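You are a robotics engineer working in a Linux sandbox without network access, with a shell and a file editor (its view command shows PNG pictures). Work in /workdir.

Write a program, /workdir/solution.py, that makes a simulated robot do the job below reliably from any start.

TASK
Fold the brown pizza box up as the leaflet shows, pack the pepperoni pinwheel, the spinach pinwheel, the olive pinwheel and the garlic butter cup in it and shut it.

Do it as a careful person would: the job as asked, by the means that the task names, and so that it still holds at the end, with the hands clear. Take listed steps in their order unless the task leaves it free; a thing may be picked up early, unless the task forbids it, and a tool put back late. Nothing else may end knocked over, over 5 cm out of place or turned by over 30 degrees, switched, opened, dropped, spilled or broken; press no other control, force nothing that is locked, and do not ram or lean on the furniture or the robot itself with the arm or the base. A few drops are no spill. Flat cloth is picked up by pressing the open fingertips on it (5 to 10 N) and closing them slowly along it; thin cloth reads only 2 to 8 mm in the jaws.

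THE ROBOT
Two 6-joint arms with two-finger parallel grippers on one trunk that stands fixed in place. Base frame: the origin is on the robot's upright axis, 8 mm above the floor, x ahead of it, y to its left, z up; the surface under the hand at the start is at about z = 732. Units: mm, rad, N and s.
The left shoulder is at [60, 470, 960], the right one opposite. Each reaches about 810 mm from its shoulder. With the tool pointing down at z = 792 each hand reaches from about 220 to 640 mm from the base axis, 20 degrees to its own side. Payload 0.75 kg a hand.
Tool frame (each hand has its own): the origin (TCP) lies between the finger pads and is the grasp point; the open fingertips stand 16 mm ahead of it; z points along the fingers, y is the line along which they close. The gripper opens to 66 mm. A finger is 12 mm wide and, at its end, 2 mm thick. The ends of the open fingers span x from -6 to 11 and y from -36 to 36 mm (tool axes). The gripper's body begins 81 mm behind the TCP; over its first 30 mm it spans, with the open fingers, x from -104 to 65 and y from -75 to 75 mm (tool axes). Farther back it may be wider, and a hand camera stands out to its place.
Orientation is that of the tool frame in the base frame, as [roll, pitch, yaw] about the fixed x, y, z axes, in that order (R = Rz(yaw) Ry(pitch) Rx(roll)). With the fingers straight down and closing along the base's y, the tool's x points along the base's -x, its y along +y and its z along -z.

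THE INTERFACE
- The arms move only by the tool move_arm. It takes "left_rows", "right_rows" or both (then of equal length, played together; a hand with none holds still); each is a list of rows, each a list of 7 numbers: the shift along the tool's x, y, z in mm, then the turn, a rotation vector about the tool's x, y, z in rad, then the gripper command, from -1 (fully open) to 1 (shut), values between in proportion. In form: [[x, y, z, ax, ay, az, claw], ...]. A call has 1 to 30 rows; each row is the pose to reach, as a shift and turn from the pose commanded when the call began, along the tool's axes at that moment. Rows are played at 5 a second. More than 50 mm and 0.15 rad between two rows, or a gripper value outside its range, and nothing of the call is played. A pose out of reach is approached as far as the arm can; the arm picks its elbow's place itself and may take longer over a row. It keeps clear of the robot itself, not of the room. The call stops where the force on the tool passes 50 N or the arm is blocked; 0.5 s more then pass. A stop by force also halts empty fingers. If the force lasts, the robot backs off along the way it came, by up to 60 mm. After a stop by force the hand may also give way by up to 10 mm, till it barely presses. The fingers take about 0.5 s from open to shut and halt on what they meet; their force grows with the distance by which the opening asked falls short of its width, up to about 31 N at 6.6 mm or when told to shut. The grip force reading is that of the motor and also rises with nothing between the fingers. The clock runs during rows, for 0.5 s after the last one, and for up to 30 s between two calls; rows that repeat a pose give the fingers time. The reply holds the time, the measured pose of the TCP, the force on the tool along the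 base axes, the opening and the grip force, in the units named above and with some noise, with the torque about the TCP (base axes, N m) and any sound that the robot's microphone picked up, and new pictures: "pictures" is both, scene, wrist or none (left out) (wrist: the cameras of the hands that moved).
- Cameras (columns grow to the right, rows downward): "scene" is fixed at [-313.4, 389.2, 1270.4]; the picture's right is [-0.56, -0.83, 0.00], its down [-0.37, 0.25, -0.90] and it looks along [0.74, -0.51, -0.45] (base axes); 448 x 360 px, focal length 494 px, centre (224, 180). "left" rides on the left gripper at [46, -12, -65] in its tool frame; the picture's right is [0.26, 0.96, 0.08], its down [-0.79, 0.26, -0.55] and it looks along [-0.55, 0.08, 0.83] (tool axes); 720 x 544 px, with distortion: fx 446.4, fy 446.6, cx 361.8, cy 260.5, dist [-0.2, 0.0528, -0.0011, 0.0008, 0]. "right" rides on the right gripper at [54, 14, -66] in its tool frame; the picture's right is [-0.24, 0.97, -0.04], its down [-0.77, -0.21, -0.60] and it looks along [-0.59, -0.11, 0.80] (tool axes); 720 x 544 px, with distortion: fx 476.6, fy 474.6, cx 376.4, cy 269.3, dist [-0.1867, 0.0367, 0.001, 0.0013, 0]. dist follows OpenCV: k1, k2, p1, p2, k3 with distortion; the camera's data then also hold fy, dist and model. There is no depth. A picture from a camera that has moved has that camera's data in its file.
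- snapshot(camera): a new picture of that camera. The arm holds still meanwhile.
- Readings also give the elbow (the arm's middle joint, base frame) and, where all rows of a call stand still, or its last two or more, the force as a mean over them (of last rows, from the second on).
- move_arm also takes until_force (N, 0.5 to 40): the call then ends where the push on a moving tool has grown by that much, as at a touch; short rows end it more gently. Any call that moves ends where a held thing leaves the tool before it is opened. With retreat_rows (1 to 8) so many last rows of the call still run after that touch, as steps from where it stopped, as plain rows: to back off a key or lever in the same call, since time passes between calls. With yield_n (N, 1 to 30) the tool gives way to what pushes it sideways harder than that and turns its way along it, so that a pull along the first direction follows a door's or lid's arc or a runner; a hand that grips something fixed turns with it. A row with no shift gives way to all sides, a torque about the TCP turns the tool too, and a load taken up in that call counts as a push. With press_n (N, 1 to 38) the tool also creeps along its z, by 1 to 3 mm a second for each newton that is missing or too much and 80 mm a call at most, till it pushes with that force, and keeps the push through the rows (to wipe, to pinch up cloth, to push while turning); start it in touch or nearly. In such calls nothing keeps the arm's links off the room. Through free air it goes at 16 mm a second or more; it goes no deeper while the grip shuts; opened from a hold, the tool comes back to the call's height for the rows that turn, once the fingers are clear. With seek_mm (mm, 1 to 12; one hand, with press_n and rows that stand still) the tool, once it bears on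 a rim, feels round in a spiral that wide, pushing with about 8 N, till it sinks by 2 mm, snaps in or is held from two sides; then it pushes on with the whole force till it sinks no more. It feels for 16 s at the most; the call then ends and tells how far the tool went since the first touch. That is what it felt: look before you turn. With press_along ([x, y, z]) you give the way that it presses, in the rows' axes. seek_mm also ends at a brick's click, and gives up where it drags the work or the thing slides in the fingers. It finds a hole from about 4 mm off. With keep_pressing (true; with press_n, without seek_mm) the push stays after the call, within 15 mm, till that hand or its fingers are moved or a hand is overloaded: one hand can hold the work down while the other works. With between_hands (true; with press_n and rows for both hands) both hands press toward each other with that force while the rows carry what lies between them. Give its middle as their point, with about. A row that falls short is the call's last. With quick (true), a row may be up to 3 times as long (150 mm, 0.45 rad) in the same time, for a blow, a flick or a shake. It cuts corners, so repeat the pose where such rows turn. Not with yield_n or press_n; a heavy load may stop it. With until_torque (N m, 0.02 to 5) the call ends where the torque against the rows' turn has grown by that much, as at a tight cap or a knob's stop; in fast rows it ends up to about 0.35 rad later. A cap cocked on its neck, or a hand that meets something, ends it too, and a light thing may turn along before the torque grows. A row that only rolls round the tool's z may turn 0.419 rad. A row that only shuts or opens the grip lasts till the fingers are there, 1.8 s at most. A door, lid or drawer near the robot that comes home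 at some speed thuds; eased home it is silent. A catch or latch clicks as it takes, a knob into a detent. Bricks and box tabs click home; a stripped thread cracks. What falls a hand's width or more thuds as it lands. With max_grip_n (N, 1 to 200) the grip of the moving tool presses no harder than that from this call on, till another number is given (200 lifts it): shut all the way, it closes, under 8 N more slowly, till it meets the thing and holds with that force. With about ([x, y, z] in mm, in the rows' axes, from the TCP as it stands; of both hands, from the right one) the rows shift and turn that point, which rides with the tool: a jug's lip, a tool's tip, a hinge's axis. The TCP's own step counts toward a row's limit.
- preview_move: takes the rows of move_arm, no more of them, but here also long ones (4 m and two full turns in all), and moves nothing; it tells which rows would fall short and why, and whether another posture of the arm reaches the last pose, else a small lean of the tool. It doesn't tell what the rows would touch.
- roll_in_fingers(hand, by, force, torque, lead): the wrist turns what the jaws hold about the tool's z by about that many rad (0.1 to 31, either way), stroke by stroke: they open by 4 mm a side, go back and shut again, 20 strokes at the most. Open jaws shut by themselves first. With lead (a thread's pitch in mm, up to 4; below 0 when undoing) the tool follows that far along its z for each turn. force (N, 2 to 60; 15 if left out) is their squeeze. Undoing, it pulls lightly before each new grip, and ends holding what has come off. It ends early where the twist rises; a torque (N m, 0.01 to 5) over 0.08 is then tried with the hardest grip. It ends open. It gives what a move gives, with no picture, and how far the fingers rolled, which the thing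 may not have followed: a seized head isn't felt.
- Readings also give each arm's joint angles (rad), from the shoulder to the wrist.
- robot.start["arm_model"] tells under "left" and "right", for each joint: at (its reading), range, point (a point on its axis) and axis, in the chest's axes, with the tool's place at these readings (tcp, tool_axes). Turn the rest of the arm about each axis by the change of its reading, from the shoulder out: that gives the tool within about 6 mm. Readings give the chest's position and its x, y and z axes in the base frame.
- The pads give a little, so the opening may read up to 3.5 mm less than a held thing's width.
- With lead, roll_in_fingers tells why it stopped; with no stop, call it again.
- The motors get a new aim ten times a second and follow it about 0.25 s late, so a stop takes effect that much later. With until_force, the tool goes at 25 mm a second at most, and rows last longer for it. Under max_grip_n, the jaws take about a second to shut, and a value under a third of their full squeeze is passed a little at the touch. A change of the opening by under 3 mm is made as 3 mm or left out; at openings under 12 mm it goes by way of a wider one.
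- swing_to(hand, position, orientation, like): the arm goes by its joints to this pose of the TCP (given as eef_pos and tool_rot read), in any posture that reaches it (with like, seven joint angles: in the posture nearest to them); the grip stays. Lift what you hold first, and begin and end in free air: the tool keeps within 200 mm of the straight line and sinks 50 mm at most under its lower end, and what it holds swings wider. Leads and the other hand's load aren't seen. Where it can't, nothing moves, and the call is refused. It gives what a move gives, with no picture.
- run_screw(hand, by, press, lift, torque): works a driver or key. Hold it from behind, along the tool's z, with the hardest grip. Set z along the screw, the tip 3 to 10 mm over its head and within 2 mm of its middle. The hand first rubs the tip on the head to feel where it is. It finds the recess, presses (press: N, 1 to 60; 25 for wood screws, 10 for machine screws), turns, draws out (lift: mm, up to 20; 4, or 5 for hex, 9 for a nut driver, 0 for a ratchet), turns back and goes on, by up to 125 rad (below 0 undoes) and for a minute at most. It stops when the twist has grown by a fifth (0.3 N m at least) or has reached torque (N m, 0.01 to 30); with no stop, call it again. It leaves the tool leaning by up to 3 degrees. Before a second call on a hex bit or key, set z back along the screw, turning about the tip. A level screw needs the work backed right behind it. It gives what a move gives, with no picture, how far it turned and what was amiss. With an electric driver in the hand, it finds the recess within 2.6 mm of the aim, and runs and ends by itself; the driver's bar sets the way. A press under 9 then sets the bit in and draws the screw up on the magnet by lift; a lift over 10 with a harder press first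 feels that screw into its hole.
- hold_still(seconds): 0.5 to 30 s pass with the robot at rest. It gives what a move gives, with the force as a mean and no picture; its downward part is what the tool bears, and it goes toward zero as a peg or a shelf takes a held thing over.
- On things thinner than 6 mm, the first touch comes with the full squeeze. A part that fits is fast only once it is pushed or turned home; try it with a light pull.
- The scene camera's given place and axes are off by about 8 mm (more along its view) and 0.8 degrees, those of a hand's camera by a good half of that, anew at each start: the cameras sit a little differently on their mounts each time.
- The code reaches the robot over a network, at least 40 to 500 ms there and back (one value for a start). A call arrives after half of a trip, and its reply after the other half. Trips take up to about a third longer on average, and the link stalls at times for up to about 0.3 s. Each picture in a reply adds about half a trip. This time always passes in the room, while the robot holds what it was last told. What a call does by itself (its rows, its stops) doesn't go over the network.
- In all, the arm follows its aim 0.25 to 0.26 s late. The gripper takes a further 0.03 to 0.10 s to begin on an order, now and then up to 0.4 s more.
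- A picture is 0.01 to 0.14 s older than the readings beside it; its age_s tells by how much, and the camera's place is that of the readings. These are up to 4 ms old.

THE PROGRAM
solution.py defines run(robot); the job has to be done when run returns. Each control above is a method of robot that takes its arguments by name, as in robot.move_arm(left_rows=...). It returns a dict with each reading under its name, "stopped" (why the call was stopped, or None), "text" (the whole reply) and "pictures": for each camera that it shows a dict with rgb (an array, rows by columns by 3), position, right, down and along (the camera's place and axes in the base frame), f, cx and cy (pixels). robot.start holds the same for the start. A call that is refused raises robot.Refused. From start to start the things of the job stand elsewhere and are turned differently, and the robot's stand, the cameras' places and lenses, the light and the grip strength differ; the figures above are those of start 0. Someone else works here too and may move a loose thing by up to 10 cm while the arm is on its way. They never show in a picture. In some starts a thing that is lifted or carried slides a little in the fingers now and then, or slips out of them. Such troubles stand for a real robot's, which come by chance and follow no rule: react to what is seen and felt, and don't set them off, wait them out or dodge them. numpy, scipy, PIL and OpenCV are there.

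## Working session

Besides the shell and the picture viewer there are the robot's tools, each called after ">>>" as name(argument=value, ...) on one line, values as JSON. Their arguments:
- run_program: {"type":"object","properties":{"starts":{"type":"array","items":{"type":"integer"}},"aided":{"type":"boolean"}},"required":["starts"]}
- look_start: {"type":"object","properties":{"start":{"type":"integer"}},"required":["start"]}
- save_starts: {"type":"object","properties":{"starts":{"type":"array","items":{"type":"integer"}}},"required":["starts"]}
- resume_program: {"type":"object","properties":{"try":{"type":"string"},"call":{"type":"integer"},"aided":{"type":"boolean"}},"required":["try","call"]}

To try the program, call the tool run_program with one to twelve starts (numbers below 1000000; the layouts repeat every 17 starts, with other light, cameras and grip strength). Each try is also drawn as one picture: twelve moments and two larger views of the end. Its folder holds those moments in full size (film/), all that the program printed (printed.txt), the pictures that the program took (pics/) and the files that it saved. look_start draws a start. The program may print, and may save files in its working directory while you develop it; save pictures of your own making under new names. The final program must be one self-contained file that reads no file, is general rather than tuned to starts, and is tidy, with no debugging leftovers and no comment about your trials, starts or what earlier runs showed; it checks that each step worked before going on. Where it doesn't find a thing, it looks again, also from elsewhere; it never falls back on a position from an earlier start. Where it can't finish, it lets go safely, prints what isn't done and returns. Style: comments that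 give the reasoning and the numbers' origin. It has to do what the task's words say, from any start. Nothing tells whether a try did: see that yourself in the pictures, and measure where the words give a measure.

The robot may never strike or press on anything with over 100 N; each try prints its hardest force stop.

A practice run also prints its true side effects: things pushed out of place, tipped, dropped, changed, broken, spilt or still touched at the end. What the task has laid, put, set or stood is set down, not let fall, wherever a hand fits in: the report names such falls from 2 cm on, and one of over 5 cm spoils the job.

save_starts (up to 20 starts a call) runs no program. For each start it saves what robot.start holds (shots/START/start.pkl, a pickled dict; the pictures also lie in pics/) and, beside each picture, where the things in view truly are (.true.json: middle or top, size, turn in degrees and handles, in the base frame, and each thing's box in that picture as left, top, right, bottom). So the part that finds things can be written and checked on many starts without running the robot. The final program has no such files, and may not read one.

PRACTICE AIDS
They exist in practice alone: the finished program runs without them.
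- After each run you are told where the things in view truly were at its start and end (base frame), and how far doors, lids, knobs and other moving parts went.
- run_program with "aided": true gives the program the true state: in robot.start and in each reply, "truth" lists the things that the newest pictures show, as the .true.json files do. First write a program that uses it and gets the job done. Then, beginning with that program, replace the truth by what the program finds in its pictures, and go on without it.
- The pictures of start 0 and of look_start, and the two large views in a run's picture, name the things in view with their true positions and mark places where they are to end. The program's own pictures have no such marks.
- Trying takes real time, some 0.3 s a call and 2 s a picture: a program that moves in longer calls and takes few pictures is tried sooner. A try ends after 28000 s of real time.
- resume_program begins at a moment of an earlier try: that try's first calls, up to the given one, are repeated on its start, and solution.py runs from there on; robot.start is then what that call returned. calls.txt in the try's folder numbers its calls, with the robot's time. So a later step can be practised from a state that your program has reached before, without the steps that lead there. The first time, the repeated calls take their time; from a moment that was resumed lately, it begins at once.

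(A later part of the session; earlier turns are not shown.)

```bash
cd /workdir && cat src/10_geom.py src/20_arm.py src/40_box.py
```

```text
import cv2
import numpy as np
from scipy.optimize import least_squares
from scipy.spatial.transform import Rotation

HANDS = ("left", "right")
X, Y, Z = np.eye(3)


class Failed(Exception):
    """A step could not be finished; the text says which."""


# --------------------------------------------------------------------------- geometry

def vec(*values):
    return np.array(values, float)


def unit(v):
    return v / (np.linalg.norm(v, axis=-1, keepdims=True) + 1e-12)


def sin(degrees):
    return np.sin(np.radians(degrees))


def cos(degrees):
    return np.cos(np.radians(degrees))


def rot(rotvec):
    return cv2.Rodrigues(np.asarray(rotvec, float))[0]


def turn(axis, degrees):
    return rot(np.asarray(axis, float) * np.radians(degrees))


def rotvec(matrix):
    return Rotation.from_matrix(matrix).as_rotvec()


def frame(axes=np.eye(3), origin=(0, 0, 0)):
    """A rigid pose as a 4 x 4 matrix."""
    pose = np.eye(4)
    pose[:3, :3], pose[:3, 3] = axes, origin
    return pose


def shift(by):
    return frame(origin=by)


def inverse(pose):
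    return frame(pose[:3, :3].T, -pose[:3, :3].T @ pose[:3, 3])


def apply(pose, points):
    return np.asarray(points, float) @ pose[:3, :3].T + pose[:3, 3]


def nudge(change):
    """A small pose change from three shifts in mm and three turns in mrad."""
    return frame(rot(change[3:6] / 1000), change[:3])


def hinge(point, axis, degrees):
    """The turn about a line."""
    axes = turn(axis, degrees)
    return frame(axes, point - axes @ point)


def pointing(along, camera_side):
    """Tool axes with the fingers along one direction and the camera toward another."""
    z = unit(np.asarray(along, float))
    y = unit(np.cross(z, camera_side))
    return np.column_stack([np.cross(y, z), y, z])


# --------------------------------------------------------------------------- arms

OPEN = 66.0
TIP = vec(3, 0, 16.2)  # middle of the shut fingertips in the tool frame


def tip_at(point, axes, side=0.0):
    """The tool pose that puts a fingertip, `side` mm along the tool's y, on a point."""
    return frame(axes, np.asarray(point, float) - axes @ (TIP + side * Y))


class Arm:
    """Kinematics of one arm, with the errors of its joints.

    Joint angles are always as the motors read them. `read_pose` is the pose that the robot
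    would report for them, `pose` the true one, which differs by the joints' zero offsets.
    """

    JOINTS = [0, 1, 3, 4, 5, 6]  # the third of the seven readings is a dummy
    # A joint stops short of its command by sag * load + direction * (drag + load_drag * |load|),
    # in rad, with the load of gravity in N m. Fitted to free moves; the rest is about 1 mm.
    SAG = vec(0, 3.2, 1.6, 12, 2.5, 0) / 1000
    DRAG = vec(2.8, 9, 5.3, 1.9, 4, 2) / 1000
    LOAD_DRAG = vec(0, 1.4, 0.5, 2.2, 0, 0) / 1000
    STIFFNESS = vec(150, 195, 300, 50, 120, 30)  # N m / rad, from pressing on the table

    def __init__(self, name, start):
        model, chest = start["arm_model"][name], np.array(start["chest position"])
        self.name = name
        self.zero = np.array(model["at"])[self.JOINTS]
        self.limits = np.array(model["range"])[self.JOINTS] + [0.08, -0.08]
        self.limits[2, 0] = 0.3  # the elbow is straight at 0.2 rad
        self.points = np.array(model["point"])[self.JOINTS] + chest
        self.axes = unit(np.array(model["axis"])[self.JOINTS])
        self.tool = frame(rot(rotvec(np.array(model["tool_axes"]).T)), model["tcp"] + chest)
        self.offsets = np.zeros(6)
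        self.read(start)
        self.command = self.read_pose(self.q)  # the pose that the robot was last told
        self.aim = self.q.copy()  # where the joints are meant to be
        self.heading = np.zeros(6)  # which way each joint went last, -1 to 1
        self.trim = np.zeros(6)  # what the friction model has lately been found to miss
        self.push = np.zeros(3)  # the force that the tool is meant to exert
        self.opening = OPEN

    def read(self, reply):
        read = frame(Rotation.from_euler("xyz", reply[self.name + "_tool_rot"]).as_matrix(),
                     reply[self.name + "_eef_pos"])
        # The pose is reported more finely than the angles, so these are refined from it.
        angles = np.array(reply[self.name + "_joint angles"])[self.JOINTS]
        self.q = self._solve(read, angles, limited=False)[0]
        self.gap = reply[self.name + "_finger_gap"]

    def _chain(self, q):
        """The tool's pose, and each joint's point and axis."""
        axes, origin, points, directions = np.eye(3), np.zeros(3), [], []
        for point, axis, angle in zip(self.points, self.axes, q - self.zero):
            points.append(axes @ point + origin)
            directions.append(axes @ axis)
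            axes = axes @ rot(axis * angle)
            origin = points[-1] - axes @ point
        return frame(axes, origin) @ self.tool, np.array(points), np.array(directions)

    def read_pose(self, q):
        return self._chain(q)[0]

    def pose(self, q=None):
        return self.read_pose((self.q if q is None else q) + self.offsets)

    def _solve(self, target, q, limited=True):
        lever = 200  # mm from wrist to tool: weighs turns against shifts
        for _ in range(40):
            pose, points, axes = self._chain(q)
            error = np.r_[target[:3, 3] - pose[:3, 3], lever * rotvec(target[:3, :3] @ pose[:3, :3].T)]
            if np.linalg.norm(error) < 0.05:
                break
            jacobian = np.vstack([np.cross(axes, pose[:3, 3] - points).T, lever * axes.T])
            step = np.linalg.solve(jacobian.T @ jacobian + 30 * np.eye(6), jacobian.T @ error)
            q = q + step / max(1, np.abs(step).max() / 0.4)
            if limited:
                q = np.clip(q, *self.limits.T)
        return q, np.linalg.norm(error)

    def solve(self, target, near=None):
        """Joint angles for a true pose, and by how many mm they miss it."""
        if near is not None:
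            q, miss = self._solve(target, near + self.offsets)
            return q - self.offsets, miss
        for roll in (0, 2, -2):
            q, miss = self.solve(target, vec(0.7, 0.4, 1.2, 0, 1.2, roll))
            if miss < 0.1:
                break
        return q, miss

    def lead(self, q, heading, push):
        """How far the command has to lie beyond q to get there and exert this force."""
        pose, points, axes = self._chain(q)
        # Upper arm, forearm and hand: the last joint that bears each, its kg and its middle.
        links = ((1, 0.8, 0.4 * points[1] + 0.6 * points[2]), (2, 0.75, 0.4 * points[2] + 0.6 * points[4]),
                 (5, 0.95, apply(pose, (15, 0, -125))))
        load = sum(9.81e-3 * mass * np.cross(axes, middle - points)[:, 2] * (np.arange(6) <= last)
                   for last, mass, middle in links)
        torque = np.cross(axes, apply(pose, TIP) - points) @ push / 1000
        return self.SAG * load + heading * (self.DRAG + self.LOAD_DRAG * np.abs(load)) + torque / self.STIFFNESS


class Way:
    """A way for one arm from where it is meant to be, as steps of joint angles, opening and force."""

    def __init__(self, arm):
        self.arm = arm
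        self.steps = [np.r_[arm.aim, arm.opening, arm.push]]

    def _add(self, angles, opening, push):
        before = self.steps[-1][6:]
        after = np.r_[before[0] if opening is None else opening, before[1:] if push is None else push]
        for count, q in enumerate(angles, 1):
            self.steps.append(np.r_[q, before + (after - before) * count / len(angles)])
        return self

    def _reach(self, pose, near):
        q, miss = self.arm.solve(pose, near)
        if miss > 3:
            raise Failed(f"the {self.arm.name} hand cannot reach {pose[:3, 3].round()}")
        return q

    def line(self, pose, speed=100, opening=None, push=None):
        """Straight to a true pose at so many mm/s; a turn counts by what it moves at 120 mm."""
        q = self.steps[-1][:6]
        begin = self.arm.pose(q)
        move, spin = pose[:3, 3] - begin[:3, 3], rotvec(begin[:3, :3].T @ pose[:3, :3])
        count = int(max(np.linalg.norm(move), 120 * np.linalg.norm(spin)) * ROWS_PER_S / speed) + 1
        angles = []
        for part in np.arange(1, count + 1) / count:
            q = self._reach(frame(begin[:3, :3] @ rot(spin * part), begin[:3, 3] + move * part), q)
            angles.append(q)
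        return self._add(angles, opening, push)

    def swing(self, pose, opening=None):
        """By the joints to a true pose; for free air, where the wrist may have to unwind."""
        begin, end = self.steps[-1][:6], self._reach(pose, None)
        count = int(np.abs(end - begin).max() / 0.1) + 1
        return self._add(np.linspace(begin, end, count + 1)[1:], opening, np.zeros(3))

    def stay(self, rows=2, opening=None, push=None):
        return self._add([self.steps[-1][:6]] * rows, opening, push)

    def by(self, move, speed=100, opening=None, push=None):
        return self.line(shift(move) @ self.end, speed, opening, push)

    @property
    def end(self):
        return self.arm.pose(self.steps[-1][:6])


ROWS_PER_S, ROWS_PER_CALL = 5, 30


class Rig:
    """Plays ways on the robot and keeps the arms' readings."""

    def __init__(self, robot):
        self.robot = robot
        self.arms = {name: Arm(name, robot.start) for name in HANDS}
        self.reply = robot.start
        self.heard = ""

    def _take(self, reply):
        self.reply = reply
        self.heard += reply["text"]
        for arm in self.arms.values():
            arm.read(reply)

    def anchor(self, arm, rise=3):
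        """Rows are relative to a command that is never reported; an absolute move makes it known."""
        target = shift(rise * Z) @ arm.read_pose(arm.q)
        angles = Rotation.from_matrix(target[:3, :3]).as_euler("xyz")
        self._take(self.robot.swing_to(hand=arm.name, position=target[:3, 3].tolist(), orientation=angles.tolist(),
                                       like=np.insert(arm.q, 2, 0).tolist()))
        arm.command, arm.aim, arm.trim, arm.push = target, arm.q.copy(), np.zeros(6), np.zeros(3)

    @staticmethod
    def _commands(way, length):
        """The commands, as joint angles and opening, that make the arm follow a way."""
        arm, steps = way.arm, way.steps + way.steps[-1:] * (length - len(way.steps))
        commands = [np.r_[arm._solve(arm.command, arm.aim, limited=False)[0], arm.opening]]
        for before, step in zip(steps, steps[1:]):
            change = step[:6] - before[:6]
            arm.heading = np.clip(arm.heading + change / 0.002, -1, 1)
            arm.trim = arm.trim * np.exp(-np.abs(change).max() / 0.3)
            commands.append(np.r_[step[:6] + arm.lead(step[:6], arm.heading, step[7:]) + arm.trim, step[6]])
        arm.aim, arm.opening, arm.push = steps[-1][:6], steps[-1][6], steps[-1][7:]
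        return np.array(commands)

    def play(self, *ways, **options):
        """Plays one way, or one for each arm together."""
        length = max(len(way.steps) for way in ways)
        commands = {way.arm: self._commands(way, length) for way in ways}
        rows = {arm: [] for arm in commands}
        for index in range(1, length):
            jumps = [inverse(arm.read_pose(c[index - 1, :6])) @ arm.read_pose(c[index, :6])
                     for arm, c in commands.items()]
            # A row may be 50 mm and 0.15 rad long.
            parts = 1 + int(max(max(np.linalg.norm(jump[:3, 3]) / 45, np.linalg.norm(rotvec(jump[:3, :3])) / 0.14)
                                for jump in jumps))
            for arm, c in commands.items():
                rows[arm] += [(arm.read_pose(row[:6]), row[6])
                              for row in np.linspace(c[index - 1], c[index], parts + 1)[1:]]
        for first in range(0, len(rows[ways[0].arm]), ROWS_PER_CALL):
            call = {}
            for arm in rows:
                batch, back = rows[arm][first:first + ROWS_PER_CALL], inverse(arm.command)
                call[arm.name + "_rows"] = [
                    np.r_[(back @ pose)[:3, 3], rotvec((back @ pose)[:3, :3]),
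                          np.clip(1 - 2 * opening / OPEN, -1, 1)].tolist() for pose, opening in batch]
                arm.command = batch[-1][0]
            self._take(self.robot.move_arm(**call, **options))
            if self.reply["stopped"] or "out of reach" in self.reply["text"]:
                raise Failed(self.reply["text"])

    def wait(self, seconds):
        self._take(self.robot.hold_still(seconds=seconds))

    def settle(self, arm, within=0.8):
        """In free air, corrects what is left between where the fingertips are and are meant to be."""
        for _ in range(3):
            if np.linalg.norm(apply(arm.pose(), TIP) - apply(arm.pose(arm.aim), TIP)) < within:
                return
            error = arm.aim - arm.q
            # A joint that has gone too far has to cross its dead band before it comes back.
            back = (error * arm.heading < 0) & (np.abs(error) > 0.002)
            arm.heading = np.where(back, 0.7 * np.sign(error), arm.heading)
            arm.trim = np.where(back, 0, arm.trim + error)
            self.play(Way(arm).stay(1))


# --------------------------------------------------------------------------- the box

# The box's frame: the origin is the middle of its floor, half way through the card; x points to
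# the side that is far from the robot, y to the front wall, z up. All figures are those of the
# flat blank, measured in rectified pictures.
HALF_CARD = 1.5
SIDE, SIDE_EDGE = 91.0, 141.5
EAR = 93.5
FRONT, WALL_TOP, INNER, INNER_EDGE = 97.0, 147.3, 154.4, 202.0
BACK, LID, FLAP, FLAP_EDGE = -97.0, -147.5, -329.0, -371.0
WING, WING_EDGE = 86.3, 128.2


def _panels():
    """Name: (parent, a point on the crease, its axis, the convex outline, the outline's cut edges)."""
    def band(x0, y0, x1, y1):
        return [(-x0, y0), (x0, y0), (x1, y1), (-x1, y1)]

    panels = {
        "floor": (None, (0, 0), X, band(SIDE, BACK, SIDE, FRONT), ()),
        "front": ("floor", (0, FRONT), X, band(92.5, FRONT, 92.5, WALL_TOP), (1, 3)),
        "top": ("front", (0, WALL_TOP), X, band(88, WALL_TOP, 88, INNER), ()),
        "inner": ("top", (0, INNER), X, band(88, INNER, 85.5, INNER_EDGE), (1, 2, 3)),
        "back": ("floor", (0, BACK), -X, band(SIDE, BACK, SIDE, LID), (1, 3)),
        "lid": ("back", (0, LID), -X, band(WING, LID, WING, FLAP), ()),
        "flap": ("lid", (0, FLAP), -X, band(81, FLAP, 70, FLAP_EDGE), (1, 2, 3)),
    }
    for name, s in (("far", 1), ("near", -1)):
        half = {
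            "side": ("floor", (SIDE, 0), -s * Y, [(SIDE, -EAR), (SIDE_EDGE, -EAR), (SIDE_EDGE, EAR), (SIDE, EAR)], (1,)),
            "front ear": (name + " side", (0, EAR), X,
                          [(94, EAR), (139.3, EAR), (139.3, 133), (130, 152), (94, 152)], (1, 2, 3, 4)),
            "back ear": (name + " side", (0, -EAR), -X,
                         [(94, -EAR), (139.3, -EAR), (139.3, -131), (130, -150), (94, -150)], (1, 2, 3, 4)),
            "wing": ("lid", (WING, 0), -s * Y, [(WING, -322), (WING, -152.5), (101, -160), (112, -171), (121, -185),
                                                (WING_EDGE, -200), (WING_EDGE, -305.7)], (1, 2, 3, 4, 5, 6)),
        }
        for part, (parent, point, axis, outline, cuts) in half.items():
            panels[f"{name} {part}"] = (parent, (s * point[0], point[1]), axis, [(s * x, y) for x, y in outline], cuts)
    return panels


class Panel:
    def __init__(self, parent, point, axis, outline, cuts):
        self.parent, self.point, self.axis, self.cuts = parent, vec(*point, 0), axis, cuts
        self.corners = np.array([(x, y, 0.0) for x, y in outline])
        self.sides = np.roll(self.corners, -1, 0) - self.corners
        normals = unit(np.cross(self.sides, Z))
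        self.normals = normals * np.sign(((self.corners - self.corners.mean(0)) * normals).sum(1))[:, None]

    def outside_by(self, points):
        """How far points in the panel's plane lie outside its outline; below 0 inside."""
        return (points @ self.normals.T - (self.corners * self.normals).sum(1)).max(-1)


PANELS = {name: Panel(*data) for name, data in _panels().items()}


class Box:
    """Where the box stands, and how far each crease is folded, in degrees."""

    def __init__(self, pose, angles=None):
        self.pose = pose
        self.angles = dict(angles or dict.fromkeys(PANELS, 0.0))

    def folded(self, angles):
        return Box(self.pose, {**self.angles, **angles})

    def panel(self, name):
        """The pose that takes a panel from the flat blank to where it is."""
        panel = PANELS[name]
        if panel.parent is None:
            return self.pose
        return self.panel(panel.parent) @ hinge(panel.point, panel.axis, self.angles[name])
```

```bash
cd /workdir && cat src/70_job.py
```

```text
# --------------------------------------------------------------------------- the job

SET = 0.6
BENCH_X, BENCH_Z = 186, 858  # the robot keeps its hands out of x < 175, z < 850; the rest is for joint offsets


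def hand_corners(pose):
    """Corners of the hand's rail, its camera and the housing opposite."""
    blocks = (((-33, 33), (-75, 75), (-110, -81)), ((40, 65), (-26, 26), (-85, -58)),
              ((-104, -55), (-24, 24), (-135, -93)))
    return apply(pose, [(x, y, z) for xs, ys, zs in blocks for x in xs for y in ys for z in zs])


def clear_of_bench(pose):
    corners = hand_corners(pose)
    return not np.any((corners[:, 0] < BENCH_X) & (corners[:, 2] < BENCH_Z))


def leaning(toward, degrees, camera_side):
    """Tool axes with the fingers down and the hand's body leaning toward a level direction."""
    return pointing(-sin(degrees) * unit(toward) - cos(degrees) * Z, camera_side)


class Job:
    def __init__(self, robot):
        self.rig = Rig(robot)
        self.left, self.right = (self.rig.arms[name] for name in HANDS)
        self.cameras = {arm: HandCamera(self.rig, arm) for arm in (self.left, self.right)}
        self.play = self.rig.play
        self.box = None
        self.parked = []
        self.springback = 18

    @property
    def table(self):
        return self.box.pose[2, 3] - HALF_CARD

    def rest_way(self, arm):
        way = Way(arm)
        if way.end[2, 3] < self.table + 110:
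            way.by(-way.end[:3, 2] * 5, push=0 * Z)
            toward = unit((arm.points[0] - way.end[:3, 3]) * (1, 1, 0))
            way.by((self.table + 110 - way.end[2, 3]) * Z + 10 * toward, 150)
        return way.swing(frame(pointing(-Z, X), (350, np.sign(arm.points[0, 1]) * 330, 930)))

    # ---- food

    def grasps(self, arm, point):
        """Tool poses that take a round thing at this point by its sides, the most upright first."""
        outward = unit((point - arm.points[0]) * (1, 1, 0))
        for lean in (0, 8, -8, 16, -16, 24, 30):
            for yaw in (0, 25, -25, 50, -50, 75, -75):
                ahead = turn(Z, yaw) @ outward
                axes = leaning(-ahead, lean, ahead)
                pose = frame(axes, point - axes @ vec(3, 0, 6))
                if clear_of_bench(pose) and all(arm.solve(shift(move) @ pose)[1] < 0.1
                                                for move in (12 * outward, 50 * Z + 12 * outward)):
                    yield pose

    def plan_carry(self, arm, source, target, height):
        for grasp in self.grasps(arm, source):
            a, b = ((p - arm.points[0])[:2] for p in (source, target))
            for extra in (0, 25, -25, 50, -50, 75, -75):
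                yaw = np.degrees(np.arctan2(b[1], b[0]) - np.arctan2(a[1], a[0])) + extra
                place = shift(target - source) @ hinge(source, Z, yaw) @ grasp
                try:
                    way = Way(arm).swing(grasp)
                    first = len(way.steps)
                    way.by(height * Z).line(shift(height * Z) @ place).line(place)
                except Failed:
                    continue
                if clear_of_bench(place) and min(step[4] for step in way.steps[first:]) > 0.2:
                    return grasp, place

    def carry(self, arm, source, target, height=28):
        grasp, place = self.plan_carry(arm, source, target, height)
        self.play(Way(arm).swing(shift(60 * Z) @ grasp, OPEN).line(shift(45 * Z) @ grasp))
        seen = self.food_near(arm, source)
        grasp, source = shift(seen - source) @ grasp, seen
        self.play(Way(arm).line(shift(25 * Z) @ grasp).line(grasp, 40))
        self.play(Way(arm).stay(1, opening=0).stay(4), max_grip_n=1.5)
        self.note(f"grip {arm.gap} {self.rig.reply[arm.name + '_grasp_force']}")
        self.play(Way(arm).by(height * Z, 60).line(shift(height * Z) @ place, 150).line(place, 40))
        self.note(f"placed {arm.gap} {self.rig.reply[arm.name + '_grasp_force']}")
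        self.play(Way(arm).stay(1, opening=OPEN).stay(2).by(60 * Z))

    def clear_table(self):
        food = self.find_food()
        spots = [vec(x, y, self.table + 14) for x, y in ((570, 385), (492, 385), (414, 385), (336, 385))]
        food.sort(key=lambda p: -p[1])
        for point, spot in zip(food, spots):
            if next(self.grasps(self.left, point), None) is None:
                between = vec(360, 20, point[2])
                self.play(self.rest_way(self.left))
                self.carry(self.right, point, between)
                self.play(self.rest_way(self.right))
                point = between
            self.carry(self.left, point, spot)
            self.parked.append(spot)
        self.play(self.rest_way(self.left))

    # ---- holding and moving the box

    def over(self, arm, pose, opening=OPEN, height=75):
        """A way that lifts the hand over the walls and brings it above a pose."""
        way = Way(arm).stay(2 if arm.push.any() else 1, push=0 * Z)
        if np.linalg.norm(way.end[:3, 3] - pose[:3, 3]) < 20:
            height = 15
        lifted = [shift(max(0, self.table + height - apply(p, TIP)[2]) * Z) @ p for p in (way.end, pose)]
        way.line(lifted[0])
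        if np.abs(arm.solve(lifted[1])[0] - arm.aim).max() < 1:
            return way.line(lifted[1], 150, opening)
        return way.by(30 * Z).swing(shift(30 * Z) @ lifted[1], opening).line(lifted[1])

    def hold(self, arm, x, y, lean=32, force=18):
        """Presses the box on the table with both fingertips, which keep it from turning."""
        behind = Y * np.sign(arm.points[0, 1])
        pose = self.box.pose @ tip_at((x, y, HALF_CARD + 5 * sin(lean)), leaning(behind, lean, -behind))
        self.play(self.over(arm, pose).line(shift(12 * Z) @ pose).line(pose, 30).stay(3, push=-force * Z))

    def slide_box(self, arm, x, y, yaw):
        """Slides the box to a place under the hand that holds it."""
        goal, force = frame(turn(Z, yaw), (x, y, self.box.pose[2, 3])), arm.push
        for _ in range(4):
            self.look(arm)
            move = goal @ inverse(self.box.pose)
            if np.linalg.norm(goal[:3, 3] - self.box.pose[:3, 3]) < 8 and abs(move[0, 1]) < sin(3.5):
                self.play(Way(arm).stay(3, push=force))
                return
            way = Way(arm)
            target = move @ way.end
            drag = 5 * unit(target[:3, 3] - way.end[:3, 3])
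            self.play(way.stay(2, push=drag - 12 * Z).line(target, 30).stay(1, push=-12 * Z))
            self.trace(arm, "slid")
            self.box.pose = goal
        raise Failed("the box does not slide to where both hands reach it")

    # ---- folding

    def crease(self, name, along):
        """A frame on a crease: x points out along the unfolded panel, z to where it folds."""
        panel = PANELS[name]
        out = np.cross(Z, panel.axis)
        axes = np.column_stack([out, np.cross(Z, out), Z])
        return self.box.panel(panel.parent) @ frame(axes, panel.point + np.abs(panel.axis) * along)

    def scoop(self, name, along, camera_side, lean=12):
        """A function that gives the pose with the outer fingertip at (out, up) from a crease."""
        crease = self.crease(name, along)
        axes = leaning(crease[:3, 0], lean, self.box.pose[:3, :3] @ camera_side)
        side = OPEN / 2 * np.sign(axes[:, 1] @ crease[:3, 0])
        return lambda out, up: tip_at(apply(crease, (out, 0, up)), axes, side)

    def prise_up(self, arm, name, length, along, camera_side, height=24, force=12):
        at, crease = self.scoop(name, along, camera_side), self.crease(name, along)
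        axes, start = crease[:3, :3], at(length, -2)
        way = Way(arm).line(at(length + 7, 12)).line(at(length + 7, -2), 30).stay(2, push=-8 * Z)
        self.play(way.line(start, 20).stay(3, push=axes @ (-force, 0, -8)))
        fingertip = apply(inverse(start) @ crease, (length, 0, -2))
        first = apply(inverse(crease) @ arm.pose(), fingertip)
        lift, rows, log = 4, 8, [first]
        for _ in range(10):
            self.play(Way(arm).stay(rows, push=axes @ (-force - lift / 10, 0, lift)))
            out, _, up = apply(inverse(crease) @ arm.pose(), fingertip) - first + length * X
            log.append(vec(np.hypot(out, up), up))
            if up > height - 2 or np.hypot(out, up) < length - 5:
                break
            lift, rows = lift + min(8, 1 + 0.7 * (height - up)), 4
        self.rig.wait(3)
        self.note("prised " + " ".join(map(str, log)))
        self.play(Way(arm).stay(3, push=axes @ (8, 0, lift)).line(at(length + 12, height), 60, push=0 * Z))
        self.box.angles[name] = SET * np.degrees(np.arctan2(up, out)) or 15

    def touching(self, name, angle, pose, opening):
        """Moves a pose along a panel's normal till the fingers just touch its outer face."""
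        panel = self.box.folded({name: angle}).panel(name)
        sides = (1, -1) if opening < 10 else (np.sign(pose[:3, 1] @ self.crease(name, 0)[:3, 0]),)
        hull = np.vstack([finger_hull(side, opening, 1) for side in sides])
        local = apply(inverse(panel) @ pose, hull)
        pose = shift(-(local[PANELS[name].outside_by(local) < 0, 2].max() + HALF_CARD) * panel[:3, 2]) @ pose
        return pose @ shift(-max(0, self.table + 3 - apply(pose, hull)[:, 2].min()) * Z)

    def bend(self, arm, name, at, radius, to, opening=OPEN, force=4, dwell=8):
        """Pushes a panel round its crease, keeps it there till the crease has set, and lets it back."""
        def pose(angle):
            return self.touching(name, angle, at(radius * cos(angle), radius * sin(angle)), opening)

        axes, begin = self.crease(name, 0)[:3, :3], self.box.angles[name]

        def off(angle):
            return shift(12 * unit(axes @ turn(-Y, angle) @ -Z * (1, 1, 0))) @ pose(angle)

        way = self.over(arm, off(begin), opening, 70 if opening < 10 else 30).line(off(begin))
        for angle in np.linspace(begin, to, int((to - begin) / 10) + 2):
            way.line(pose(angle), 50, push=axes @ turn(-Y, angle) @ (-2 * force * max(0, 1 - angle / 60), 0, force))
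        self.play(way)
        self.rig.wait(dwell)
        self.trace(arm, f"pushed to {to}", name, 0)
        way, rest = Way(arm), SET * to
        for angle in np.linspace(to, rest - 8, 5)[1:]:
            way.line(pose(angle), 60, push=0 * Z)
        way.line(off(rest - 8))
        self.play(way.by((self.table + 75 - apply(way.end, TIP)[2]) * Z))
        self.box.angles[name] = rest

    def lift_edge(self, arm, name, length, along, camera_side):
        self.play(self.over(arm, self.scoop(name, along, camera_side)(length, 0)))
        for force in (12, 12, 14, 16, 16):
            self.look(arm)
            if self.box.angles[name] > 10:
                return
            self.prise_up(arm, name, length, along, camera_side, force=force)
        raise Failed(f"the {name} does not come off the table")

    def raise_panel(self, arm, name, length, alongs, camera_side, to):
        self.lift_edge(arm, name, length, alongs[0], camera_side)
        self.bend(arm, name, self.scoop(name, alongs[1], camera_side), length - 13, to)
        self.look(arm)

    def raise_sides(self):
        self.outward = max(0, self.box.pose[0, 3] - 405)
        for name, x, place in (("far side", -25, (375, 105, 0)), ("near side", 15, (403 + self.outward, 60, -9))):
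            self.play(self.rest_way(self.left))
            self.hold(self.right, x, 8, force=10)
            self.slide_box(self.right, *place)
            self.hold(self.right, x, 8)
            self.raise_panel(self.left, name, SIDE_EDGE - SIDE, (45, 82), -Y, 140)

    def fold_ear(self, arm, name):
        behind = self.box.pose[:3, 1] * np.sign(arm.points[0, 1])
        side = np.sign(PANELS[name].corners[0, 0])
        axes = leaning(behind - 0.5 * side * self.box.pose[:3, 0], 13, -behind)
        crease = self.crease(name, side * (SIDE + 32))
        self.bend(arm, name, lambda out, up: tip_at(apply(crease, (out, 0, up)), axes), 36, 140, opening=0, force=1.5)
        self.look(arm)

    def fold_ears(self):
        for folder, holder, end, y in ((self.left, self.right, "front", -30), (self.right, self.left, "back", 12)):
            self.play(self.rest_way(folder))
            self.hold(holder, 0, y, force=12)
            self.slide_box(holder, 395, 40, -5)
            for side in ("far", "near"):
                self.fold_ear(folder, f"{side} {end} ear")

    def raise_front(self):
        arm, length = self.left, INNER_EDGE - FRONT
        self.play(self.rest_way(arm))
        self.hold(self.right, 0, -20)
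        self.play(self.over(arm, self.scoop("front", 0, -X)(length, 0)))
        self.look(arm)
        self.prise_up(arm, "front", length, 0, -X, height=40, force=8)
        self.look(arm)
        at, inward = self.scoop("front", 0, -X), -self.box.pose[:3, 1]
        out, _, up = apply(inverse(self.crease("front", 0)) @ self.box.panel("inner"), (0, INNER_EDGE, 0))
        way = Way(arm).line(at(out + 12, max(2, up - 18))).line(at(out - 5, max(2, up - 18)), 40)
        way.line(at(70, 25), 50, push=2 * inward).line(at(35, 42), 50).line(at(0, 42), 50, push=6 * inward)
        self.play(way)
        self.rig.wait(8)
        self.trace(arm, "front up", "front")
        self.look(arm)
        self.play(Way(arm).line(at(100, 50), 70, push=0 * Z))

    def roll_over(self):
        arm, crease = self.left, self.crease("front", 0)
        axes = pointing(-Z, -self.box.pose[:3, 0])
        inward = -self.box.pose[:3, 1]

        def at(out, up, opening=OPEN):
            return tip_at(apply(crease, (out + opening / 2, 0, up)), axes)

        self.play(Way(arm).by(60 * Z).line(at(75, 112)).line(at(65, 66)).line(at(0, 68), 40, push=5 * inward))
        self.trace(arm, "up", "front")
        self.look(arm)
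        for out, up, opening, push in ((-17, 68, OPEN, 5 * inward), (-29, 62, OPEN, 3 * inward - 3 * Z),
                                       (-36, 50, OPEN, -4 * Z), (-36, 36, 60, -3 * Z), (-27, 25, 40, 0 * Z),
                                       (-17, 18, 22, 0 * Z)):
            self.play(Way(arm).line(at(out, up, opening), 25, opening, push), max_grip_n=200)
            self.trace(arm, f"roll {out} {up}", "front")
            self.look(arm)
        self.play(Way(arm).line(at(-3.5, 16, 0), 15, 0).stay(3))
        self.look(arm)
        self.play(Way(arm).stay(2, opening=40).by(70 * Z))
        self.look(arm)
```

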